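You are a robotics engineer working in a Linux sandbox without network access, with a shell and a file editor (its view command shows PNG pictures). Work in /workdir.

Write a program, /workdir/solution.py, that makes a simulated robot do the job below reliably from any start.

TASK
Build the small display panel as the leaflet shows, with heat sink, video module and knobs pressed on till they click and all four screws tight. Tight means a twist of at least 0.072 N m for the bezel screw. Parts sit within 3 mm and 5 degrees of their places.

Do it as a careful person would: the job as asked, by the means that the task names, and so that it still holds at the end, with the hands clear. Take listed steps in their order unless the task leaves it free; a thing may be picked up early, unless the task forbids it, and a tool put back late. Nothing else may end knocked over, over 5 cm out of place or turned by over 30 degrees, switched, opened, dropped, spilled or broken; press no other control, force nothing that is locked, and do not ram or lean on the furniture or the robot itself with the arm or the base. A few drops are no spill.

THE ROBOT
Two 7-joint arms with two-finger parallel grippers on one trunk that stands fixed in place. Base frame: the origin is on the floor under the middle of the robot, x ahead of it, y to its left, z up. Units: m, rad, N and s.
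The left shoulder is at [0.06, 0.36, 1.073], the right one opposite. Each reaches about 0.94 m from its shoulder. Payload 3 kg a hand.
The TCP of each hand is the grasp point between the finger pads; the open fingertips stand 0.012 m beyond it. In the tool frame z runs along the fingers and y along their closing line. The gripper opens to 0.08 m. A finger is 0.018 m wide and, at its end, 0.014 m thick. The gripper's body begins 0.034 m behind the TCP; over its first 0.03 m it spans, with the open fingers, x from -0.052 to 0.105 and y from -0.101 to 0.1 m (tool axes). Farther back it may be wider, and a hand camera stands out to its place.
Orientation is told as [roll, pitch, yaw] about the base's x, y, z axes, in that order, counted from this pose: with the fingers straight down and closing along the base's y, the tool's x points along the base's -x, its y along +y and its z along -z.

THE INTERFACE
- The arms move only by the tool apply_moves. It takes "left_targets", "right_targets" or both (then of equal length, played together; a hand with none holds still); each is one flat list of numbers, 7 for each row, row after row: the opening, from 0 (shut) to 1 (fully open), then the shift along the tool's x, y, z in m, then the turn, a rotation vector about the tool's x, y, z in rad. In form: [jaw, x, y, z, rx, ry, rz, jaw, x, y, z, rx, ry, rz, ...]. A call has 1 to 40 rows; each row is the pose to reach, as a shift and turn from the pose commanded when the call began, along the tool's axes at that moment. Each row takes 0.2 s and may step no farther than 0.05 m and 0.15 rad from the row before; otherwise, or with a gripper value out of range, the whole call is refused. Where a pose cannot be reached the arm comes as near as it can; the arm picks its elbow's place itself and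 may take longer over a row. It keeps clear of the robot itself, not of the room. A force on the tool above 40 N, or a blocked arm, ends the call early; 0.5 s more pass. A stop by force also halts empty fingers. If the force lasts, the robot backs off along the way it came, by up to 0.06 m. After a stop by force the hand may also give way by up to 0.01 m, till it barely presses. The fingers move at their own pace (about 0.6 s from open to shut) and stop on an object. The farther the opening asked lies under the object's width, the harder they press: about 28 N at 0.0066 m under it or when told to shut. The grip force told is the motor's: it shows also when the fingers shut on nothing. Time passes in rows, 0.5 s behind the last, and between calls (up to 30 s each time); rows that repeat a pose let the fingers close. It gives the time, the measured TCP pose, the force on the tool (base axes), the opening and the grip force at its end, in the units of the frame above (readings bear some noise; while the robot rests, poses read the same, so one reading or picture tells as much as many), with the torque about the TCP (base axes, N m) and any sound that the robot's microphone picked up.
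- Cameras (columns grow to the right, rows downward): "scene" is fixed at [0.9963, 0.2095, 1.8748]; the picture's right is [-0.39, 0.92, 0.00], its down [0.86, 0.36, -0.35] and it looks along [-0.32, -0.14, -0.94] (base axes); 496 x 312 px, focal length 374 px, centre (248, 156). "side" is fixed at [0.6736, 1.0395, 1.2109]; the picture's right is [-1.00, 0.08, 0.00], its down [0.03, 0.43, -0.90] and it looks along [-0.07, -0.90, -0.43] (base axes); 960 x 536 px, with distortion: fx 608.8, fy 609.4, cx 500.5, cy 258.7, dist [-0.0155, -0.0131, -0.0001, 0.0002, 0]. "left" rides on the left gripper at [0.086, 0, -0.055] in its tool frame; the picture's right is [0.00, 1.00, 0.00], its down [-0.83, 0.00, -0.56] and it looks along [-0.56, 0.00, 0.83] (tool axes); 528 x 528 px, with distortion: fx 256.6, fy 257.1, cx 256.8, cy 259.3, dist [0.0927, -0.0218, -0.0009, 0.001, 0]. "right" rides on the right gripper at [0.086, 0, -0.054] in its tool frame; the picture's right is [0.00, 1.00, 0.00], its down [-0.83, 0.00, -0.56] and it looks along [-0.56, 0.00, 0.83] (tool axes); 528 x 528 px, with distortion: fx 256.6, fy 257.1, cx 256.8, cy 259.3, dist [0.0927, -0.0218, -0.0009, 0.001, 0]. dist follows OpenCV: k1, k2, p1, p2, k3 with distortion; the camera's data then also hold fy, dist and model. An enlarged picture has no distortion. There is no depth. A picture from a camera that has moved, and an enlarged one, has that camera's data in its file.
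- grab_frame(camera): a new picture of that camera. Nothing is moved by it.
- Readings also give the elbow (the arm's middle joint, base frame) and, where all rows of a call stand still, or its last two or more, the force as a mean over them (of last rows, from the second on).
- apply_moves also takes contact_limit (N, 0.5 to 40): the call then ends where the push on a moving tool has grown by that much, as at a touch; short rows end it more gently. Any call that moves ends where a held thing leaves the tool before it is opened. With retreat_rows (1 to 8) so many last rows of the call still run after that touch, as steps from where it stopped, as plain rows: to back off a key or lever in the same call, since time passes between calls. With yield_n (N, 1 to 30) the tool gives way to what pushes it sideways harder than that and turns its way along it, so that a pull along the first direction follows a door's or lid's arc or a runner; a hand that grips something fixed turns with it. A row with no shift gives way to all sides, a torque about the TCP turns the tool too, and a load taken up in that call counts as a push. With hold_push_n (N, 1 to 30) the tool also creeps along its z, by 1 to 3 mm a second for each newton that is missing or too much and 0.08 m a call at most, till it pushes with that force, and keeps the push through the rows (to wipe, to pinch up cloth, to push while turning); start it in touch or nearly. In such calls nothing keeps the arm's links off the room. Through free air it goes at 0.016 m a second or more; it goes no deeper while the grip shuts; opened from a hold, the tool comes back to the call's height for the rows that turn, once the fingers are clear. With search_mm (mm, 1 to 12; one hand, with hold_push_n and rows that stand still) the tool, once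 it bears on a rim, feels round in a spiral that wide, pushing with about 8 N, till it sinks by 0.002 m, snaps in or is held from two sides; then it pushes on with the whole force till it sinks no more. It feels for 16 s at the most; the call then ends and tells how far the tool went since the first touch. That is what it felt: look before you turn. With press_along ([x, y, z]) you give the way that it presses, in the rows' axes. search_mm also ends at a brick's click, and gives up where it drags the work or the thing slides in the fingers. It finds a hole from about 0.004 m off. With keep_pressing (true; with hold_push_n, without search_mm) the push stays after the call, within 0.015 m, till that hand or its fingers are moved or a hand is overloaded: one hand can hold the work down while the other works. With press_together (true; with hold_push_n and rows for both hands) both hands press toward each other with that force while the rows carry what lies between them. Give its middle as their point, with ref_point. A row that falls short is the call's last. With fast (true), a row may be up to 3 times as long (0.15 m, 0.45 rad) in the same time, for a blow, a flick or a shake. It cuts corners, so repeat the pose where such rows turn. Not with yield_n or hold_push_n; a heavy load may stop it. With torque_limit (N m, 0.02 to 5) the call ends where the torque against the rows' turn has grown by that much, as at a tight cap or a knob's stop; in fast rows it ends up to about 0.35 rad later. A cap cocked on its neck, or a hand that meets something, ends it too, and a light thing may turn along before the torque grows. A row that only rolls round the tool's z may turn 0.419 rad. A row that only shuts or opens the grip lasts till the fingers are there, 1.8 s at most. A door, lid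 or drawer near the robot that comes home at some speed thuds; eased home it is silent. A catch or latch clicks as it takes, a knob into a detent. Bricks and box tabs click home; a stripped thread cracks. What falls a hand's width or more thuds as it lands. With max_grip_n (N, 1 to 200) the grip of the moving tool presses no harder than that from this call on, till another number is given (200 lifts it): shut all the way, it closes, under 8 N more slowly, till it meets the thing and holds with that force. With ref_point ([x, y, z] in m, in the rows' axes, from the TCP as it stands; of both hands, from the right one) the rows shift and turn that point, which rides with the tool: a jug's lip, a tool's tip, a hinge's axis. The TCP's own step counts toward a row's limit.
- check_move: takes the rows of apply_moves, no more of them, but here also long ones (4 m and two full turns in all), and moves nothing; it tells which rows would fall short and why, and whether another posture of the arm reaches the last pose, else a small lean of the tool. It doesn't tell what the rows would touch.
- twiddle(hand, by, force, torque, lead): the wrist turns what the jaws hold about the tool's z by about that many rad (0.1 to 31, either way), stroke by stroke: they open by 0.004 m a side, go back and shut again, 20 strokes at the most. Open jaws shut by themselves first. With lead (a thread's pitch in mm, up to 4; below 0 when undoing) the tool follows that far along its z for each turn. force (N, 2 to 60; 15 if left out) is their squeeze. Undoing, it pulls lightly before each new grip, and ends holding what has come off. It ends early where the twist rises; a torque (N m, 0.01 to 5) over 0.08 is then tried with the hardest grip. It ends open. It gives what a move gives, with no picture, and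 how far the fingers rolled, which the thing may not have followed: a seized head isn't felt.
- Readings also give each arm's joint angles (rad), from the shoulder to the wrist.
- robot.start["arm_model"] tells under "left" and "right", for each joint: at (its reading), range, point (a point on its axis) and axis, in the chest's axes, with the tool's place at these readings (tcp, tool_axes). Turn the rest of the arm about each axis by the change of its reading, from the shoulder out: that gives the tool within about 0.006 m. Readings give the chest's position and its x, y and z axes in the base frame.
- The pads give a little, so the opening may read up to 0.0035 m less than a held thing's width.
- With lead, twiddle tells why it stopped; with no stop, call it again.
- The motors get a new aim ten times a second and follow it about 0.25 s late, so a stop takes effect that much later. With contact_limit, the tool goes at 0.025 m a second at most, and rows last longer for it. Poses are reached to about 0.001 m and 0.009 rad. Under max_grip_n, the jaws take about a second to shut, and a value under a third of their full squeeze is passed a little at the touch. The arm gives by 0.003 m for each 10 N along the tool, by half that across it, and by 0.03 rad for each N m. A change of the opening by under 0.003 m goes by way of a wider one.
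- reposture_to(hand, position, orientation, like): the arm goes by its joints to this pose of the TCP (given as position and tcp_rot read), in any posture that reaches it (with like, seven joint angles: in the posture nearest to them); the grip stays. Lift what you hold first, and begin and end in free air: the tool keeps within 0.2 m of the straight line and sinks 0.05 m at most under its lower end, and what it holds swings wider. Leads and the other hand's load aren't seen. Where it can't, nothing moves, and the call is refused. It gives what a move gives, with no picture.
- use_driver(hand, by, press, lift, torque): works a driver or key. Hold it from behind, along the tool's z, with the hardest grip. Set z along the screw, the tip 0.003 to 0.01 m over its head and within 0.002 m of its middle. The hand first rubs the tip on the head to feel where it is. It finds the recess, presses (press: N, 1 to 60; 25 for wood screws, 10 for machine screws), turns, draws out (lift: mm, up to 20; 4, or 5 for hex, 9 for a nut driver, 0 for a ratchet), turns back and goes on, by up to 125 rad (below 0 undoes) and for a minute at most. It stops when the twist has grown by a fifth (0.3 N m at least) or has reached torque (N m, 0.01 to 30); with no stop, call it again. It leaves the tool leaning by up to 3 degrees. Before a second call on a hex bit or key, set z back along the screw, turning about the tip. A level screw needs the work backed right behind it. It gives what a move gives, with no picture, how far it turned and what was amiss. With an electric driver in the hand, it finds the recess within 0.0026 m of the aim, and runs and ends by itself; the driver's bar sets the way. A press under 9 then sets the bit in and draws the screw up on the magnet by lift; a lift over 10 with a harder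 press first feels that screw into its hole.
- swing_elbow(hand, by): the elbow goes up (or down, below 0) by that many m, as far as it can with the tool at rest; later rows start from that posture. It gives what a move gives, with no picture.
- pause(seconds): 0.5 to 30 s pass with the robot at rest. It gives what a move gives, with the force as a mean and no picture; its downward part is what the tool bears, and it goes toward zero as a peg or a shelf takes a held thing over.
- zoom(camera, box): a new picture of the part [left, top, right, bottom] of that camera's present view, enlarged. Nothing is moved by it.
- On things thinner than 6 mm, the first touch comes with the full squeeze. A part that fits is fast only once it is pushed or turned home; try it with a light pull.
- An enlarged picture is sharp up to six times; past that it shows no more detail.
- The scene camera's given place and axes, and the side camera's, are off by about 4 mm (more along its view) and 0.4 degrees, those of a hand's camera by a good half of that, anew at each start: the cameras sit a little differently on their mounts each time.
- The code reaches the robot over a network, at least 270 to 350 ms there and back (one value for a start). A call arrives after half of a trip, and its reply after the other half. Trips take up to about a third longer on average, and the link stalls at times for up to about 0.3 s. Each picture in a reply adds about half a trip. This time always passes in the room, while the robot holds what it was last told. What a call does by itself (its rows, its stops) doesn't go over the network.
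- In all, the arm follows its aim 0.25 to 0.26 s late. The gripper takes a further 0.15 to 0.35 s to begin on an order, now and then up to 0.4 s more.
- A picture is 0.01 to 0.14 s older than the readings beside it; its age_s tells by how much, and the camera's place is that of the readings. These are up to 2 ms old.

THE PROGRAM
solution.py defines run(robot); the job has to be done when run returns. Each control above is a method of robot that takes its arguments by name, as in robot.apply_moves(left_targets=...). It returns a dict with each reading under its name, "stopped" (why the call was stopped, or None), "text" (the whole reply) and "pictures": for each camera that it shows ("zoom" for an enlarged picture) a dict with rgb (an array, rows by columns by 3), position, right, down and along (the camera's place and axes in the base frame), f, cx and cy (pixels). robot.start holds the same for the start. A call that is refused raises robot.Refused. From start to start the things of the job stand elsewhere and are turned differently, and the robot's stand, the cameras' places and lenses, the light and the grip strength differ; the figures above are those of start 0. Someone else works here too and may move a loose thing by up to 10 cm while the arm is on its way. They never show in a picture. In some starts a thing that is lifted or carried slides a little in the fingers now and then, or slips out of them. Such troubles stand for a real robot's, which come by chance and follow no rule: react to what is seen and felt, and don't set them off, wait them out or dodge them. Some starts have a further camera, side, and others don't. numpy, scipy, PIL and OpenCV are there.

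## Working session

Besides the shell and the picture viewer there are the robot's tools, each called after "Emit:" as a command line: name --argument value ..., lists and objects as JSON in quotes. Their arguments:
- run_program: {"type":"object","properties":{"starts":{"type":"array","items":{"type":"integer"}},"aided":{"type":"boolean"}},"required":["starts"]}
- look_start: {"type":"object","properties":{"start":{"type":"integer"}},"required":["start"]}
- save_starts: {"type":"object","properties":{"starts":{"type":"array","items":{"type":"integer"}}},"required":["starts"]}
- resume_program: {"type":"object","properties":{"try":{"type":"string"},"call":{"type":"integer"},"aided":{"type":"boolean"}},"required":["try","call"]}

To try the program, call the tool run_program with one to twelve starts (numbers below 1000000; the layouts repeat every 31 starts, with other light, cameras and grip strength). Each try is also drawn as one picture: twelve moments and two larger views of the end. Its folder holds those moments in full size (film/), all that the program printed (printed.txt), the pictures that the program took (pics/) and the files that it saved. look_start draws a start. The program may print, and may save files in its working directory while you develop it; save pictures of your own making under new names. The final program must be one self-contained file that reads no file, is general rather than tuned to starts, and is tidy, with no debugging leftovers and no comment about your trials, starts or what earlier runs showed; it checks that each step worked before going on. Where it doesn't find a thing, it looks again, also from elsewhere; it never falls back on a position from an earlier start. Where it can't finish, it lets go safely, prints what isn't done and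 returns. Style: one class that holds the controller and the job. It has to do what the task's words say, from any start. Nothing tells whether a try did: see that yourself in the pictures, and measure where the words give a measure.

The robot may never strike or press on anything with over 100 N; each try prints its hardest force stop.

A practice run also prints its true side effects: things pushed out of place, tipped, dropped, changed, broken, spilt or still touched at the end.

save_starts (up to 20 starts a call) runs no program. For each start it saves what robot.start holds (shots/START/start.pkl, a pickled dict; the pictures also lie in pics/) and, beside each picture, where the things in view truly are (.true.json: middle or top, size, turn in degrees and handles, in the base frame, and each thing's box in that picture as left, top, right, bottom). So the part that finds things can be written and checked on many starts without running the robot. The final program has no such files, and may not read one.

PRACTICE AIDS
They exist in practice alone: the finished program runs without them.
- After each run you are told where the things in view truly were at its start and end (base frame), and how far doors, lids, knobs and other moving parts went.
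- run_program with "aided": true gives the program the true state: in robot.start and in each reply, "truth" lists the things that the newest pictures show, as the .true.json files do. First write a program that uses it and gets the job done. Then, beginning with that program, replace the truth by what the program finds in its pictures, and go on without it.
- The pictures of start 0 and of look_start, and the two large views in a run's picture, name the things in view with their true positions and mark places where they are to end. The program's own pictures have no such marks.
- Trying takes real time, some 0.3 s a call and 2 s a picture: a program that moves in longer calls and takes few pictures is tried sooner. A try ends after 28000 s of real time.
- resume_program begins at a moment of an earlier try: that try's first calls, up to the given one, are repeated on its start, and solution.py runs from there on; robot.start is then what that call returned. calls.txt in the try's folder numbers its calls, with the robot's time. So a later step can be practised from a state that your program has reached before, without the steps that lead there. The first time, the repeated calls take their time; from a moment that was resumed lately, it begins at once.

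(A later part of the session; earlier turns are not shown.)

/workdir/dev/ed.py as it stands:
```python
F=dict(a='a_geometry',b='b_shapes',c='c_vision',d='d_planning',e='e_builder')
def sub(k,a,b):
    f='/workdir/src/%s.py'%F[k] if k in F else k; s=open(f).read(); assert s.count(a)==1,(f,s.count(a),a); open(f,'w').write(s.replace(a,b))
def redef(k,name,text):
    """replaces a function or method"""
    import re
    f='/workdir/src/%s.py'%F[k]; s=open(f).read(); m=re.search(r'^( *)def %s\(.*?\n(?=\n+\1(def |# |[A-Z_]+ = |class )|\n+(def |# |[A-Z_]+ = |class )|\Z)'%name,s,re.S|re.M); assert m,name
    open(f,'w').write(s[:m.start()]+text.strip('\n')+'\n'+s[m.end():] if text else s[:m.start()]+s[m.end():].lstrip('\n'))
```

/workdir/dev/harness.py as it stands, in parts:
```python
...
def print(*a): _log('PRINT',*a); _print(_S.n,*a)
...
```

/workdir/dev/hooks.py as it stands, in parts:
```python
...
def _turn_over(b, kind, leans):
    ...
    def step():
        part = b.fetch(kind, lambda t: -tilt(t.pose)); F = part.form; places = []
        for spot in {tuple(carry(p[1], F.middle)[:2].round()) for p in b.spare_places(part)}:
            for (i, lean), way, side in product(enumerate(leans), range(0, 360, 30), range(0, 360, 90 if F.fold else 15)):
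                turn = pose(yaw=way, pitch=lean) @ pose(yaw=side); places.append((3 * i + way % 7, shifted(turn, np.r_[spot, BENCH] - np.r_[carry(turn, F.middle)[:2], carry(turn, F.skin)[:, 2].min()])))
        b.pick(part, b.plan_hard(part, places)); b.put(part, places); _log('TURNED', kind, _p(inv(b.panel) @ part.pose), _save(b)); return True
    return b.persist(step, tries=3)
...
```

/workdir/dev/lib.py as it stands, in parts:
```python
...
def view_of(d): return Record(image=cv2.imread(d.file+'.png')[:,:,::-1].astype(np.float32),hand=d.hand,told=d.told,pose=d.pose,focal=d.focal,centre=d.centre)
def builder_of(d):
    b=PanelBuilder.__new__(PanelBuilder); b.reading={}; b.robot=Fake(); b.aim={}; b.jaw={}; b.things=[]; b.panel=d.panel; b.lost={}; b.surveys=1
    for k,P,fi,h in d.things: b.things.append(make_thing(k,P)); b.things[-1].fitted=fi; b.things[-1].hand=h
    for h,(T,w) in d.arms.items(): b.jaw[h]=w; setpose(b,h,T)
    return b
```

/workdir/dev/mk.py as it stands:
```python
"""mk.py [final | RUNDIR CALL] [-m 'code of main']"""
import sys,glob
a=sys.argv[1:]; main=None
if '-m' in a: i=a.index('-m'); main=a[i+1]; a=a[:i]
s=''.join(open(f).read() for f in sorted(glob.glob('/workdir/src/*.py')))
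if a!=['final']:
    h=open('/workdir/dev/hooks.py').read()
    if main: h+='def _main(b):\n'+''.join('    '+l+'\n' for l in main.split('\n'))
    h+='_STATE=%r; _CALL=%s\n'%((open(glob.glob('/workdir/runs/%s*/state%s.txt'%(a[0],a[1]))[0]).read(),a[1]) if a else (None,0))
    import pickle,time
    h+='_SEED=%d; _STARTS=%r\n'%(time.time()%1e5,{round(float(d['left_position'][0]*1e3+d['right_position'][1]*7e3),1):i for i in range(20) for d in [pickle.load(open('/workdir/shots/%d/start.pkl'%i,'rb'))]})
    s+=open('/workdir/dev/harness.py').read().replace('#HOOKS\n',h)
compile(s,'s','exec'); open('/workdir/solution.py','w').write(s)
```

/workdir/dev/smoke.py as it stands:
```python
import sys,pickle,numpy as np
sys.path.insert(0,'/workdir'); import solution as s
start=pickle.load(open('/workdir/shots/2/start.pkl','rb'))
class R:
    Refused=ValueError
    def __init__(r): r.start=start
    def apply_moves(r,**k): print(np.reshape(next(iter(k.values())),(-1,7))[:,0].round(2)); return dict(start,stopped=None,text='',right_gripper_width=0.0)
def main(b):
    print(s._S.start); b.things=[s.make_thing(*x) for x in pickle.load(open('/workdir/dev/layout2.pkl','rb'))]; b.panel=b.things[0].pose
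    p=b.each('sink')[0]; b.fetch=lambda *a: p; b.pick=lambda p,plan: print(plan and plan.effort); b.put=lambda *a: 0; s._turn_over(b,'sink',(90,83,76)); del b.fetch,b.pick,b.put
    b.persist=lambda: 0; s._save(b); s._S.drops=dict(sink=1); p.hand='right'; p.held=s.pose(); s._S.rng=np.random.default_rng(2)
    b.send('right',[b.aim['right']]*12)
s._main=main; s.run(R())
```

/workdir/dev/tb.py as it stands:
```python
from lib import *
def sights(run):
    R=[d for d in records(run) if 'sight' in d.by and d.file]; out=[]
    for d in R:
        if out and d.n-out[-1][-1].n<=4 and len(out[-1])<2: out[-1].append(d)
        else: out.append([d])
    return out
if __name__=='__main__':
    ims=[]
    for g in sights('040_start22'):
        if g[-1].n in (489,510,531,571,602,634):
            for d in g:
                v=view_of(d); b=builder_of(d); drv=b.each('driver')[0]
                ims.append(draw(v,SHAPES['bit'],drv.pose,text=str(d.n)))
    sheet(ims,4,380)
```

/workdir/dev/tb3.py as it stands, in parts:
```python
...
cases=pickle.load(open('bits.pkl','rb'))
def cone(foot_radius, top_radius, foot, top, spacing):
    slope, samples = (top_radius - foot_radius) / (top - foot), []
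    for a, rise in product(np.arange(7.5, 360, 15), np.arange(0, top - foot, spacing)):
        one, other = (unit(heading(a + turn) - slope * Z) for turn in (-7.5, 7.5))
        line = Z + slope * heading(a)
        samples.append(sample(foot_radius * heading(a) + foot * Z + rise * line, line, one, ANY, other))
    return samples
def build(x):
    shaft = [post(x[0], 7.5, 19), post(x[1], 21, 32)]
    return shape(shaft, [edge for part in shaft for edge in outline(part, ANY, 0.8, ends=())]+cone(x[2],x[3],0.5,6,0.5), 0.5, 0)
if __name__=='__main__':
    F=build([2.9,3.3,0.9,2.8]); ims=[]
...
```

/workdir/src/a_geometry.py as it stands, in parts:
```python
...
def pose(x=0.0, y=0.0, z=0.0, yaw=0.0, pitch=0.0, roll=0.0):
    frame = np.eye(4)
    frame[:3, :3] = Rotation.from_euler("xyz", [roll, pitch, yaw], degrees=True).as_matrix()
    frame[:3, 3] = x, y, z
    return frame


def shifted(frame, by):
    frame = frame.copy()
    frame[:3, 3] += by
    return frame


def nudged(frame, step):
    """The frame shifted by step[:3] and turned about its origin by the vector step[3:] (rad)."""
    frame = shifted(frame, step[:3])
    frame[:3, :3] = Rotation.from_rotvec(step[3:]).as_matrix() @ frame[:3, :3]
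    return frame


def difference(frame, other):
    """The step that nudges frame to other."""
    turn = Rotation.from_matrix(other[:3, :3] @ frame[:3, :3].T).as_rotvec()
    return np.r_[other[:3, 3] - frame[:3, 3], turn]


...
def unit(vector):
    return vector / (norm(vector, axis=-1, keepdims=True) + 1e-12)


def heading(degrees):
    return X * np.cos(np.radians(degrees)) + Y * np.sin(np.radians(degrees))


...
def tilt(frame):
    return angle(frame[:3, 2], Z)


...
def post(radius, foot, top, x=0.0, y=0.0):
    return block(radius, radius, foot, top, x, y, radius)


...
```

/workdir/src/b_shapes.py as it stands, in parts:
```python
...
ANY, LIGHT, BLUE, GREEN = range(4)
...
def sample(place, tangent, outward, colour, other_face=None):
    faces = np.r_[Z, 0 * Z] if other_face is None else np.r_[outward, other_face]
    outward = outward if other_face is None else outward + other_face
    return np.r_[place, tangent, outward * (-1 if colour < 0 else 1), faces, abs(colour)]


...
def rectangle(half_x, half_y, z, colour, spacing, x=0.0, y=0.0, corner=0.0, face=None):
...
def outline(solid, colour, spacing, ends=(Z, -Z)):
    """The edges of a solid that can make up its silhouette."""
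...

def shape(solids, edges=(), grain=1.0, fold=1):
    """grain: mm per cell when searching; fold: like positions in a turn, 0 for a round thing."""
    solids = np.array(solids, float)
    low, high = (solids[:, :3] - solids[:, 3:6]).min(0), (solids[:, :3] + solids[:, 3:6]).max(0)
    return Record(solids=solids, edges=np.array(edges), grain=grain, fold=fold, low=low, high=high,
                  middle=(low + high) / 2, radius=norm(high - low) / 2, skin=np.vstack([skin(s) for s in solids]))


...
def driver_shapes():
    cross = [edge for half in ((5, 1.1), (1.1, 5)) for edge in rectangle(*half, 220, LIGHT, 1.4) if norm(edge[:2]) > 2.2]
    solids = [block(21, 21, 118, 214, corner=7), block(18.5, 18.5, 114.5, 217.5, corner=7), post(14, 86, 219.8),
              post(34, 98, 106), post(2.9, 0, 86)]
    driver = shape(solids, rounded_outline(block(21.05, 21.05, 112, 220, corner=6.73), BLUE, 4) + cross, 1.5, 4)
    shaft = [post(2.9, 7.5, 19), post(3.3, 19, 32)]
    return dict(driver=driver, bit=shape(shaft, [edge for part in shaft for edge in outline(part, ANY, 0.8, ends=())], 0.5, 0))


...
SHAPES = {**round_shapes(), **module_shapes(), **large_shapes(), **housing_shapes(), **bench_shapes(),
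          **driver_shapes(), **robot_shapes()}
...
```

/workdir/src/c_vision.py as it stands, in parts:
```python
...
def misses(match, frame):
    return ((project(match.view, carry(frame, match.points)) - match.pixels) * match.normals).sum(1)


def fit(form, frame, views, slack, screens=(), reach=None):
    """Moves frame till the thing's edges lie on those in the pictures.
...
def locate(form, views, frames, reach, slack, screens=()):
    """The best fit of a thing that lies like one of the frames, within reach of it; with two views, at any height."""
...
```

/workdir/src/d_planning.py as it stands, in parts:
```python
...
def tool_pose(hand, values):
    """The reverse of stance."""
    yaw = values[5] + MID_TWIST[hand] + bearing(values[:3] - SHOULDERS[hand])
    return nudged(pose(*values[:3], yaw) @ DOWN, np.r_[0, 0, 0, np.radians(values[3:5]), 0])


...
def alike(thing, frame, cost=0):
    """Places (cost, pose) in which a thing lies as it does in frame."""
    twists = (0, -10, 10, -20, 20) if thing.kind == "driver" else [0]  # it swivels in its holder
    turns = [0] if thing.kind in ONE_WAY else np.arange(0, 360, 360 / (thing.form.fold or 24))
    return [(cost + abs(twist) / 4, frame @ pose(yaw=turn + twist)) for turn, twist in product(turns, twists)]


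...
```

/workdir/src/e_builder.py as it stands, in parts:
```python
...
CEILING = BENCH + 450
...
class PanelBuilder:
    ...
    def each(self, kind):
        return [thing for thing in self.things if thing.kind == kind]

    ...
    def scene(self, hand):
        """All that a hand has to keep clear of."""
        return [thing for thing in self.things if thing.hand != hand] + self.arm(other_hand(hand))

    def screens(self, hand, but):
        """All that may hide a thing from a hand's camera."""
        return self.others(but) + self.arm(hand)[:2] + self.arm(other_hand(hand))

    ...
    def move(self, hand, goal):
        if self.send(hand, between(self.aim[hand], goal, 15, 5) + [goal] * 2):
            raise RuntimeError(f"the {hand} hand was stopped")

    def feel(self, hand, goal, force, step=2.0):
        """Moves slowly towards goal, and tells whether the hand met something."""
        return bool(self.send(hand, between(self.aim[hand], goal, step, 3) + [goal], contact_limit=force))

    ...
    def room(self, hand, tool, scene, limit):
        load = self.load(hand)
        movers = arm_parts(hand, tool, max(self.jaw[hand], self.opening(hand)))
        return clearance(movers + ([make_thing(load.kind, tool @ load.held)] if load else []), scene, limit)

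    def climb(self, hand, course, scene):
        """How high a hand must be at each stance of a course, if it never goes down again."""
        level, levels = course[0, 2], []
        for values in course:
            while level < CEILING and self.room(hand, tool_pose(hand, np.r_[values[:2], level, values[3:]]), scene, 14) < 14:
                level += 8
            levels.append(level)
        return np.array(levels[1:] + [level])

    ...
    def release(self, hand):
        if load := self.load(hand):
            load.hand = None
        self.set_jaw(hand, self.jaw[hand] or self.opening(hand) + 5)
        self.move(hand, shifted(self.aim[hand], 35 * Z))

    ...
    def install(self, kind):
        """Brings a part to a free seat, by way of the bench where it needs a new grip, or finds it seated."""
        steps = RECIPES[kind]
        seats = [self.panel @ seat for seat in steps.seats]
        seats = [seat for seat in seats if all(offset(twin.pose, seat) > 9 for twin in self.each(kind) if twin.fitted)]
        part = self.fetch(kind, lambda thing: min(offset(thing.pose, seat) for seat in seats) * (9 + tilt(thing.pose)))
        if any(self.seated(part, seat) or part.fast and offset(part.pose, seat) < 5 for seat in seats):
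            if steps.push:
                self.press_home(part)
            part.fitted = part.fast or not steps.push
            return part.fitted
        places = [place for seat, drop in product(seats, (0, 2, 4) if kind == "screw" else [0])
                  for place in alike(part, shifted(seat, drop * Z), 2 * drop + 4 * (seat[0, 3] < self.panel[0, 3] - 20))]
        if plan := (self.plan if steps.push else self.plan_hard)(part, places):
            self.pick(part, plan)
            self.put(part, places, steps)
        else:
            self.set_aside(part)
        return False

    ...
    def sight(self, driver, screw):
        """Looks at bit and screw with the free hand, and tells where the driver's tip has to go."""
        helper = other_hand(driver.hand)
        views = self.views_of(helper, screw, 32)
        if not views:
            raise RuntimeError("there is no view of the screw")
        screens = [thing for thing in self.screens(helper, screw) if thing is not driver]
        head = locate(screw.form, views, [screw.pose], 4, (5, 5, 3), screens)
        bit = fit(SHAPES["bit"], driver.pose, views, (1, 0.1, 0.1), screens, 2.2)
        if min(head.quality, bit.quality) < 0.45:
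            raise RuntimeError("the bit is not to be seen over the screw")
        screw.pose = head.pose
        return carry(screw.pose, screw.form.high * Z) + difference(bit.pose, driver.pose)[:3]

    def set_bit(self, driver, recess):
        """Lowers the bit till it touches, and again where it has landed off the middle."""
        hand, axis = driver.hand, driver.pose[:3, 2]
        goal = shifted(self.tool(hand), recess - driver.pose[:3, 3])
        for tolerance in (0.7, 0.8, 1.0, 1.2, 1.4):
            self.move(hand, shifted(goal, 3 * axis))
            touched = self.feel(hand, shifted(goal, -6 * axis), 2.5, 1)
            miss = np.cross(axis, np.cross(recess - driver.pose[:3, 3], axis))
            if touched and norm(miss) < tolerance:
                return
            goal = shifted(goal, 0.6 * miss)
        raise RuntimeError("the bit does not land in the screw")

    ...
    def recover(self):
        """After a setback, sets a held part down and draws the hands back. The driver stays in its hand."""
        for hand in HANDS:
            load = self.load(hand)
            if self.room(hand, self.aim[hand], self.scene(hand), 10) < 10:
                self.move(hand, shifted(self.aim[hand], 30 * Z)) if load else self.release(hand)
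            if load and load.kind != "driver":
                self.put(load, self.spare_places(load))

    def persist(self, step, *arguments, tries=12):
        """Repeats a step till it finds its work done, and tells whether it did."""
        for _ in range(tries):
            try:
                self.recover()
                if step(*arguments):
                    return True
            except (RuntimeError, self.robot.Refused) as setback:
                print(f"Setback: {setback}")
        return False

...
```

View /workdir/pics/m.png

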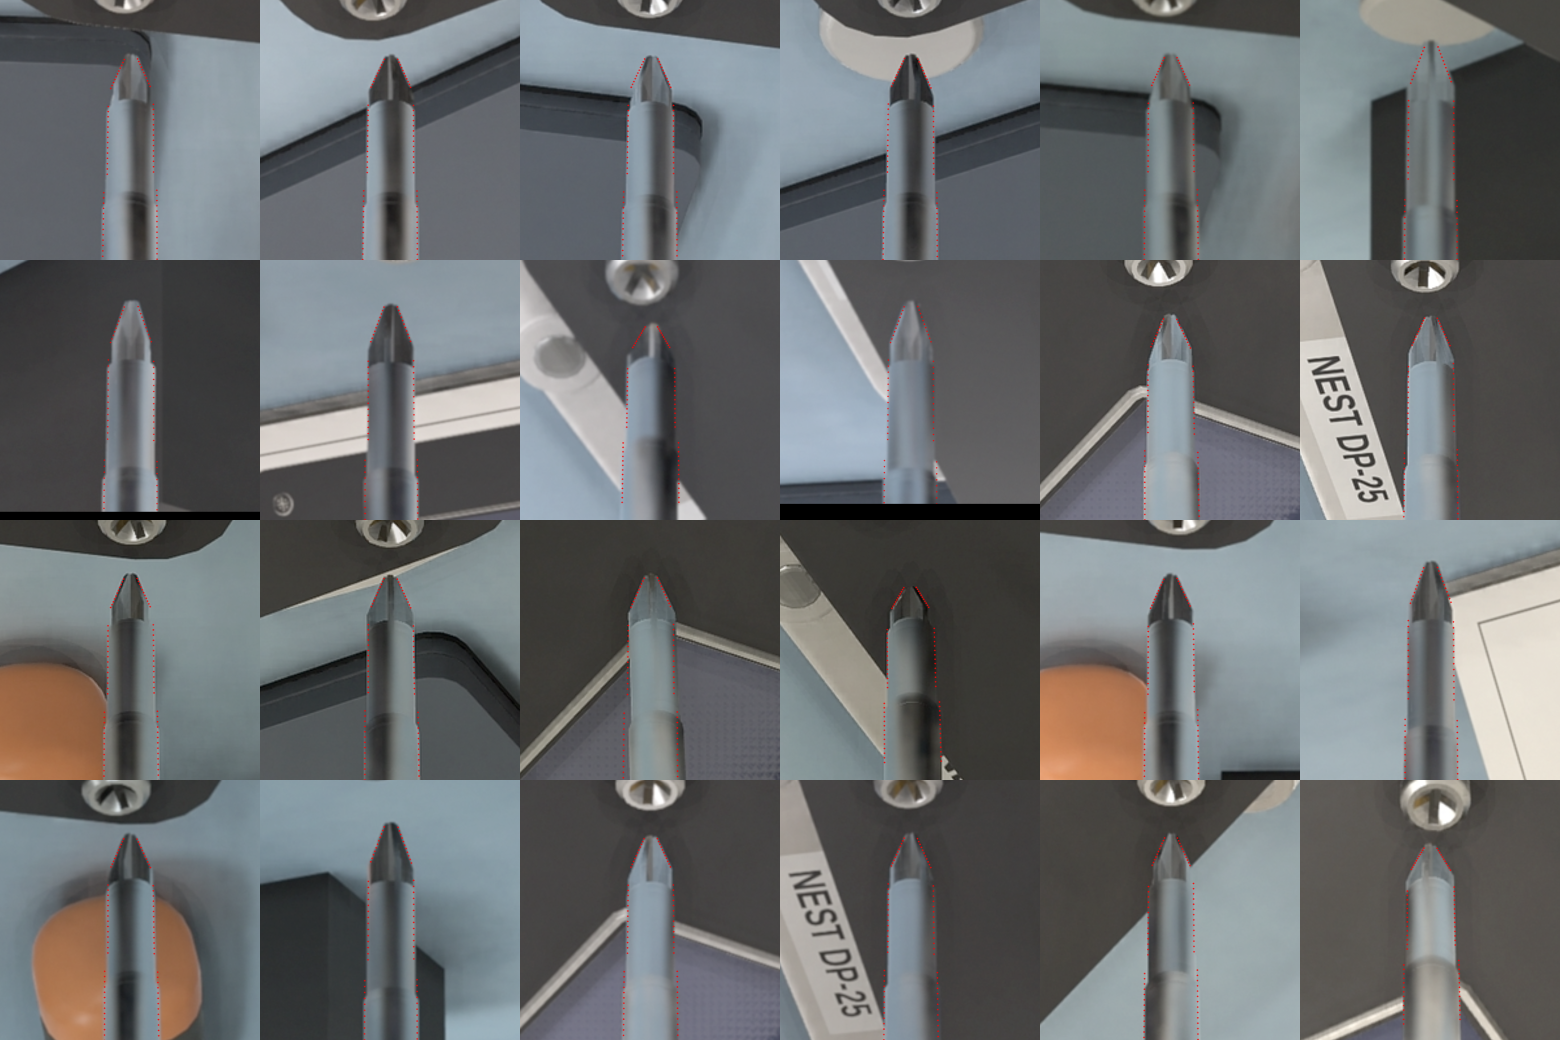

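```bash
cd /workdir/dev; cat > tb4.py <<'E'
from tb3 import *
import time
F=build([2.9,3.3,0.9,2.8]); rng=np.random.default_rng(0); E=[]; Q=[]; t0=time.time(); O=[]
for g in cases:
    V=[view_of(d) for d in g]; b=builder_of(g[-1]); drv=b.each('driver')[0]
    scr=[t for t in b.screens(g[-1].hand,drv)]
    r=locate(F,V,[drv.pose],12,(5,5,0.1),scr); old=fit(SHAPES['bit'],drv.pose,V,(1,0.1,0.1),scr,2.2)
    es=[]
    for i in range(3):
        P=nudged(drv.pose,np.r_[rng.uniform(-6,6,3),np.radians(rng.uniform(-1.5,1.5,2)),0]); q=locate(F,V,[P],12,(5,5,1),scr); es.append(difference(r.pose,q.pose)[:3]); Q.append(q.quality)
    es=np.array(es); E+=list(es); o=np.cross(drv.pose[:3,2],difference(r.pose,old.pose)[:3]); O.append(norm(o))
    if np.abs(es).max()>0.7 or r.quality<0.72 or norm(o)>0.7: print(g[0].run,g[-1].n,round(r.quality,2),difference(drv.pose,r.pose)[:3],'old off %.1f'%norm(o),np.abs(es).max(0))
print(np.percentile(np.abs(E),[50,95,100],axis=0),np.percentile(Q,[0,5,50]),np.percentile(O,[50,80]),(time.time()-t0)/400)
E
python3 tb4.py
```

```text
036_start31 439 0.92 [ 0.19  0.12 -0.11] old off 0.5 [0.58 0.99 3.97]
036_start31 459 0.9 [-0.26  0.87 -1.04] old off 0.0 [0.11 0.36 0.81]
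036_start31 485 0.8 [-1.97 -4.49  1.05] old off 7.9 [0.12 0.15 0.21]
036_start31 504 0.84 [-1.83 -3.43  0.55] old off 3.3 [0.11 0.04 0.13]
036_start32 467 0.88 [0.09 0.08 1.1 ] old off 0.1 [0.18 0.41 4.49]
036_start32 487 0.88 [-0.14  0.02  0.4 ] old off 0.1 [0.36 0.21 1.58]
036_start34 492 0.89 [-0.03  1.16 -0.05] old off 0.1 [0.14 0.45 4.65]
036_start34 536 0.91 [-0.41  0.16 -0.77] old off 0.1 [0.06 0.36 0.89]
036_start36 513 0.9 [-0.23 -0.33 -0.32] old off 0.0 [0.22 0.35 2.71]
036_start38 515 0.8 [-1.    0.44  0.46] old off 0.1 [0.6  0.35 2.71]
036_start38 532 0.88 [-1.41  0.5   1.26] old off 0.1 [0.24 0.2  1.57]
036_start45 469 0.9 [-1.66  0.19 -1.09] old off 0.1 [0.41 0.16 3.08]
036_start45 506 0.89 [-0.66 -1.16 -1.75] old off 0.1 [0.11 0.37 1.  ]
036_start46 435 0.85 [1.33 0.43 0.01] old off 0.2 [0.26 0.59 2.89]
036_start46 491 0.83 [ 0.39 -0.47 -0.26] old off 0.0 [0.69 0.82 5.22]
036_start47 524 0.9 [ 0.06  0.21 -0.79] old off 0.1 [0.37 0.18 2.53]
036_start47 572 0.85 [ 0.53 -2.8  -0.12] old off 6.1 [0.14 0.38 1.17]
036_start47 585 0.75 [-0.06 -3.14  0.92] old off 0.1 [0.12 0.49 1.81]
036_start50 453 0.87 [ 0.73 -0.85 -0.81] old off 0.3 [0.42 0.82 3.67]
036_start50 474 0.87 [ 0.35 -0.85 -0.66] old off 0.3 [0.56 0.74 2.27]
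036_start50 491 0.89 [ 0.35 -0.35 -0.89] old off 0.2 [0.21 0.32 5.32]
040_start21 434 0.9 [-0.96  0.18 -1.22] old off 0.1 [0.14 0.09 4.46]
040_start21 452 0.92 [-1.45 -0.13 -1.2 ] old off 0.1 [0.05 0.2  3.57]
040_start21 486 0.83 [-2.88 -2.09 -1.01] old off 5.1 [0.08 0.33 0.52]
040_start21 512 0.81 [-0.09  0.98 -0.59] old off 0.4 [0.57 1.13 1.8 ]
040_start22 489 0.9 [ 1.03 -2.25 -0.09] old off 0.1 [0.15 0.31 4.72]
040_start22 510 0.92 [ 0.39 -2.83  0.22] old off 3.1 [0.12 0.08 0.19]
040_start22 531 0.81 [-0.74 -5.72  1.88] old off 6.5 [0.06 0.15 0.38]
040_start22 544 0.79 [-0.8  -5.84  2.01] old off 7.0 [0.04 0.06 0.14]
040_start22 557 0.79 [-0.91 -6.43  1.49] old off 7.5 [0.13 0.13 0.77]
040_start22 571 0.88 [-0.2  -6.    2.61] old off 4.0 [0.32 0.56 1.06]
040_start22 588 0.81 [-0.42 -6.68  1.12] old off 5.7 [0.1  0.07 0.23]
040_start22 602 0.88 [ 0.14 -5.76  2.03] old off 3.6 [0.28 0.69 1.34]
040_start22 621 0.81 [-0.94 -7.65  0.98] old off 8.4 [0.34 0.9  6.28]
040_start22 634 0.79 [-0.32 -7.68  1.61] old off 8.9 [0.06 0.11 0.11]
040_start22 655 0.93 [ 0.6  -2.12  2.22] old off 2.4 [0.17 0.08 0.26]
040_start23 440 0.92 [-2.4  -1.59 -1.02] old off 2.3 [0.06 0.13 0.06]
040_start23 482 0.9 [-1.7  -2.34  0.29] old off 2.0 [0.02 0.12 0.05]
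040_start23 505 0.87 [-1.45 -2.47  0.19] old off 2.1 [0.18 0.64 0.32]
040_start24 447 0.91 [-1.51 -0.05  0.47] old off 0.0 [0.3  0.72 3.  ]
040_start24 467 0.93 [-0.91  1.03 -0.66] old off 0.0 [0.08 0.14 3.06]
040_start24 489 0.92 [-1.9   0.78 -0.22] old off 3.0 [0.06 0.03 0.06]
040_start24 527 0.89 [-2.5  -0.55 -1.21] old off 0.1 [0.13 0.3  4.86]
040_start26 443 0.87 [-0.29  0.19  2.42] old off 0.1 [0.13 0.32 3.23]
040_start26 494 0.86 [-1.59 -1.53  4.  ] old off 0.1 [0.3  0.92 4.63]
040_start27 444 0.91 [ 1.38  0.19 -0.67] old off 0.2 [0.12 0.44 3.45]
040_start27 464 0.92 [ 0.81 -0.33 -0.36] old off 0.1 [0.42 0.11 4.45]
040_start27 499 0.91 [-1.37 -2.71 -1.4 ] old off 3.2 [0.1  0.14 0.04]
040_start29 516 0.88 [-0.3  -0.25  0.09] old off 0.1 [0.36 0.5  4.91]
040_start29 571 0.79 [-1.55 -0.04 -0.63] old off 0.0 [0.23 0.4  0.79]
040_start30 492 0.88 [0.22 1.6  0.32] old off 0.1 [0.09 0.61 1.61]
040_start30 508 0.9 [-1.29  0.59 -0.36] old off 0.1 [0.08 0.28 6.62]
040_start30 544 0.86 [-1.5  -0.35  0.35] old off 0.1 [0.12 0.19 3.31]
[[0.06 0.11 0.1 ]
 [0.31 0.56 3.7 ]
 [0.69 1.13 6.62]] [0.67 0.78 0.89] [0.11 0.48] 0.23652697145938872
```

```bash
cd /workdir/dev; sed -i 's/locate(F,V,\[drv.pose\],12,(5,5,0.1),scr)/locate(F,V,[drv.pose@pose(z=z) for z in range(-6,7,2)],12,(5,5,1),scr)/; s/locate(F,V,\[P\],12,(5,5,1),scr)/locate(F,V,[P@pose(z=z) for z in range(-6,7,2)],12,(5,5,1),scr)/; s/ or norm(o)>0.7//' tb4.py; python3 tb4.py
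```

```text
036_start31 485 0.86 [-2.08 -4.44  1.16] old off 7.9 [0.19 0.56 1.06]
036_start38 532 0.9 [-1.41  0.34  1.88] old off 0.1 [0.09 0.3  0.84]
036_start46 491 0.88 [ 0.22 -0.43  0.68] old off 0.2 [0.25 0.26 2.02]
036_start47 585 0.78 [ 0.06 -3.35  3.9 ] old off 0.2 [0.17 0.39 4.46]
036_start50 453 0.91 [ 0.9  -0.89  0.24] old off 0.4 [0.46 0.54 2.17]
036_start50 474 0.88 [ 0.59 -0.58 -1.26] old off 0.1 [0.21 0.11 3.7 ]
040_start22 531 0.91 [-0.58 -5.51  2.68] old off 6.3 [0.13 0.35 0.76]
040_start22 544 0.91 [-0.83 -5.84  2.21] old off 7.0 [0.16 0.17 0.75]
040_start22 672 0.91 [ 1.15 -1.87  5.39] old off 0.1 [0.05 0.2  2.18]
040_start23 505 0.89 [-1.44 -2.39  0.08] old off 2.0 [0.27 0.17 1.07]
040_start26 494 0.81 [-1.72 -1.58 -0.52] old off 0.0 [0.49 1.   2.88]
040_start27 482 0.84 [-1.11 -1.72 -0.66] old off 0.3 [0.2  0.41 1.66]
040_start28 506 0.87 [ 0.6   0.24 -1.61] old off 0.2 [0.19 0.73 0.59]
040_start29 571 0.83 [-1.8   0.27  1.01] old off 0.4 [0.53 0.79 1.5 ]
040_start30 492 0.91 [0.28 1.9  1.  ] old off 0.4 [0.14 0.28 2.62]
[[0.03 0.06 0.06]
 [0.18 0.28 1.07]
 [0.53 1.   4.46]] [0.72 0.82 0.9 ] [0.22 0.62] 0.6725868511199952
```

```bash
cd /workdir/dev; cat > e1.py <<'E'
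from ed import *
sub('b','''def shape(solids,''','''def cone(foot_radius, top_radius, foot, top, spacing):
    """The same for the sides of a cone."""
    slope, samples = (top_radius - foot_radius) / (top - foot), []
    for a, rise in product(np.arange(7.5, 360, 15), np.arange(0, top - foot, spacing)):
        one, other = (unit(heading(a + turn) - slope * Z) for turn in (-7.5, 7.5))
        line = Z + slope * heading(a)
        samples.append(sample(foot_radius * heading(a) + foot * Z + rise * line, line, one, ANY, other))
    return samples


def shape(solids,''')
sub('b','''    shaft = [post(2.9, 7.5, 19), post(3.3, 19, 32)]
    return dict(driver=driver, bit=shape(shaft, [edge for part in shaft for edge in outline(part, ANY, 0.8, ends=())], 0.5, 0))
''','''    shaft = [post(2.9, 7.5, 19), post(3.3, 21, 32)]
    sides = [edge for part in shaft for edge in outline(part, ANY, 0.8, ends=())]
    return dict(driver=driver, bit=shape(shaft, sides + cone(0.9, 2.8, 0.5, 6, 0.5), 0.5, 0))
''')
sub('e','''        bit = fit(SHAPES["bit"], driver.pose, views, (1, 0.1, 0.1), screens, 2.2)
        if min(head.quality, bit.quality) < 0.45:
''','''        frames = [driver.pose @ pose(z=rise) for rise in range(-6, 7, 2)]
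        bit = locate(SHAPES["bit"], views, frames, 12, (5, 5, 1), screens)
        if head.quality < 0.45 or bit.quality < 0.6:
''')
sub('e','''            self.move(hand, shifted(goal, 3 * axis))
            touched = self.feel(hand, shifted(goal, -6 * axis), 2.5, 1)''','''            self.move(hand, shifted(goal, 4 * axis))
            touched = self.feel(hand, shifted(goal, -8 * axis), 2.5, 1)''')
sub('e','tries=12','tries=24')
E
python3 e1.py; ./lg 040_start24 545 600 170; ./lg 040_start26 330 380 170
```

```text
 552 1016 look driver right ok q0.98 e8.2 rel (313.0 122.9 -8.6 y101.0 t1.4)  
 552 1016 stow_driver (True, 'saved 552') 
 558 1026 look knob right NO q0.22 e-1.9 rel (498.2 -77.8 -13.5 y95.6 t1.2)  
 558 1026 !! install the knob is not where it was
 567 1039 look knob right ok q0.81 e4.3 rel (557.7 -79.9 -13.7 y91.6 t0.9)  
 567 1039 hunt knob -> knob (610.5 -518.6 740.4 y1.2 t0.9) 
 573 1049 look knob right ok q0.84 e5.5 rel (508.0 63.2 -13.9 y64.7 t0.4)  
 573 1049 plan knob right w30 cost 0.0 grip 0 pick [ 0.2  0.4 -1.8] 
 577 1054    .mv right 4 z 761.8 F [-0.2 -0.2  0.3] w 37.1   
 578 1059 close_on w 28.3 hover q0.95 e4.8 off [0.27 -0.03 0.69|0.0 0.1 -0.0] 
 583 1069 has_slid knob False q0.87 e3.8 [-0.86 -1.16 0.24|0.5 -0.6 -11.2]  at [0. 0. 4.] 
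 584 1069 gauge bezel right q0.88 e4.8 (695.4 39.6 754.0 y-90.3 t0.0) 
 586 1071    .mv right 3 z 824.6 F [-0.7  0.2 -1.3] w 28.3 snap r15 touch 
 587 1075    .mv right 10 z 824.2 F [-3.2 -0.5  9.5] w 28.3   
 589 1081 install ('knob', '', 'saved 589') cpu 5
 595 1088 look knob right ok q0.77 e4.6 rel (98.7 1.0 48.0 y91.7 t3.3)  
 596 1088 gauge bezel right q0.96 e8.1 (695.5 39.5 754.0 y-90.0 t0.0) 
 596 1088 plan knob right w30 cost 4.0 grip 0 pick [-3.2  0.9  6. ] 
 600 1097    .mv right 3 z 833.3 F [ 0.2 -0.3 -0.2] w 0.0  r9 touch 
 335  580 look screw left ok q0.78 e5.2 rel (108.9 42.0 38.1 y4.8 t1.9)  
 336  580 gauge bezel left q0.91 e5.7 (693.5 91.5 754.0 y-89.9 t0.0) 
 336  580 install ('screw', '=========', 'saved 336') 
 342  593 look screw left NO q0.29 e-1.5 rel (119.3 -194.6 -14.9 y79.0 t1.3)  
 342  593 !! install the screw is not where it was
 352  608 look screw left ok q0.74 e4.2 rel (160.0 -198.1 -11.7 y-173.3 t78.2)  
 352  608 hunt screw -> screw (495.8 -69.0 742.3 y96.8 t78.2) cpu 6
 361  627 look screw right ok q0.76 e5.4 rel (289.6 -190.7 -13.8 y97.9 t1.0)  
 361  627 plan screw right w9 cost 4.0 grip 0 pick [ -0.3  -1.  -42. ] 
 365  636    .mv right 4 z 760.5 F [0.2 0.  1.1] w 15.8   
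 366  641 close_on w 7.8 hover q0.82 e4.7 off [-2.06 -0.46 -1.07|-0.0 0.0 0.2] 
 370  648 has_slid screw False q0.96 e6.0 [0.86 0.01 -0.60|-0.1 1.4 -6.9]  at [  0.   0. -15.] 
 371  648 gauge bezel right q0.81 e3.1 (696.2 90.5 754.0 y-90.0 t0.0) 
 373  651    .mv right 3 z 813.7 F [-1.7 -0.3 -1.5] w 7.9  r10 touch 
 375  657 install ('screw', '', 'saved 375') cpu 11
```

```bash
cd /workdir; awk 'length>120{print FILENAME":"FNR": "length": "$0}' src/*.py; python3 -m pyflakes --version 2>/dev/null; python3 -m pycodestyle --version 2>/dev/null
```

```text
src/b_shapes.py:159: 121:     cross = [edge for half in ((5, 1.1), (1.1, 5)) for edge in rectangle(*half, 220, LIGHT, 1.4) if norm(edge[:2]) > 2.2]
src/c_vision.py:169: 124:     hits = [m.weight / (1 + (misses(m, frame) / max(1.2, 0.3 * m.scale, 0.4 * form.grain * m.scale)) ** 4) for m in matches]
src/c_vision.py:171: 125:     return Record(pose=frame, quality=hits.mean(), evidence=(hits - 0.4 - 0.08 * (tilt(frame) > 8)).sum() / len(hits) ** 0.5)
src/e_builder.py:141: 125:             while level < CEILING and self.room(hand, tool_pose(hand, np.r_[values[:2], level, values[3:]]), scene, 14) < 14:
src/e_builder.py:679: 121:                   for place in alike(part, shifted(seat, drop * Z), 2 * drop + 4 * (seat[0, 3] < self.panel[0, 3] - 20))]
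```

```bash
cd /workdir/dev; cat > e2.py <<'E'
from ed import *
sub('b','''    cross = [edge for half in ((5, 1.1), (1.1, 5)) for edge in rectangle(*half, 220, LIGHT, 1.4) if norm(edge[:2]) > 2.2]
''','''    bars = rectangle(5, 1.1, 220, LIGHT, 1.4) + rectangle(1.1, 5, 220, LIGHT, 1.4)
    cross = [edge for edge in bars if norm(edge[:2]) > 2.2]
''')
sub('c','''    hits = [m.weight / (1 + (misses(m, frame) / max(1.2, 0.3 * m.scale, 0.4 * form.grain * m.scale)) ** 4) for m in matches]
    hits = np.concatenate(hits + [np.zeros(1)])
    return Record(pose=frame, quality=hits.mean(), evidence=(hits - 0.4 - 0.08 * (tilt(frame) > 8)).sum() / len(hits) ** 0.5)
''','''    tolerance, par = max(0.3, 0.4 * form.grain), 0.48 if tilt(frame) > 8 else 0.4
    hits = [m.weight / (1 + (misses(m, frame) / max(1.2, tolerance * m.scale)) ** 4) for m in matches]
    hits = np.concatenate(hits + [np.zeros(1)])
    return Record(pose=frame, quality=hits.mean(), evidence=(hits - par).sum() / len(hits) ** 0.5)
''')
sub('e','''        for values in course:
            while level < CEILING and self.room(hand, tool_pose(hand, np.r_[values[:2], level, values[3:]]), scene, 14) < 14:
                level += 8
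''','''        for values in course:
            tool = tool_pose(hand, values)
            while level < CEILING and self.room(hand, shifted(tool, (level - values[2]) * Z), scene, 14) < 14:
                level += 8
''')
sub('e','''        places = [place for seat, drop in product(seats, (0, 2, 4) if kind == "screw" else [0])
                  for place in alike(part, shifted(seat, drop * Z), 2 * drop + 4 * (seat[0, 3] < self.panel[0, 3] - 20))]
''','''        places = []
        for seat, drop in product(seats, (0, 2, 4) if kind == "screw" else [0]):
            in_front = seat[0, 3] < self.panel[0, 3] - 20  # the seats behind are filled first
            places += alike(part, shifted(seat, drop * Z), 2 * drop + 4 * in_front)
''')
sub('e','''            if self.room(hand, self.aim[hand], self.scene(hand), 10) < 10:
                self.move(hand, shifted(self.aim[hand], 30 * Z)) if load else self.release(hand)
''','''            close = self.room(hand, self.aim[hand], self.scene(hand), 10) < 10
            if close and load:
                self.move(hand, shifted(self.aim[hand], 30 * Z))
            elif close:
                self.release(hand)
''')
sub('e','except (RuntimeError, self.robot.Refused) as setback','except (RuntimeError, ValueError, self.robot.Refused) as setback')
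E
python3 e2.py; awk 'length>120{print FILENAME":"FNR": "length": "$0}' ../src/*.py; python3 mk.py; cd /tmp/smoke && python3 /workdir/dev/smoke.py 2>&1 | tail -3
```

```text
RuntimeError: the sink slipped out of the fingers

1 END pictures 0 real 6 cpu 7
```

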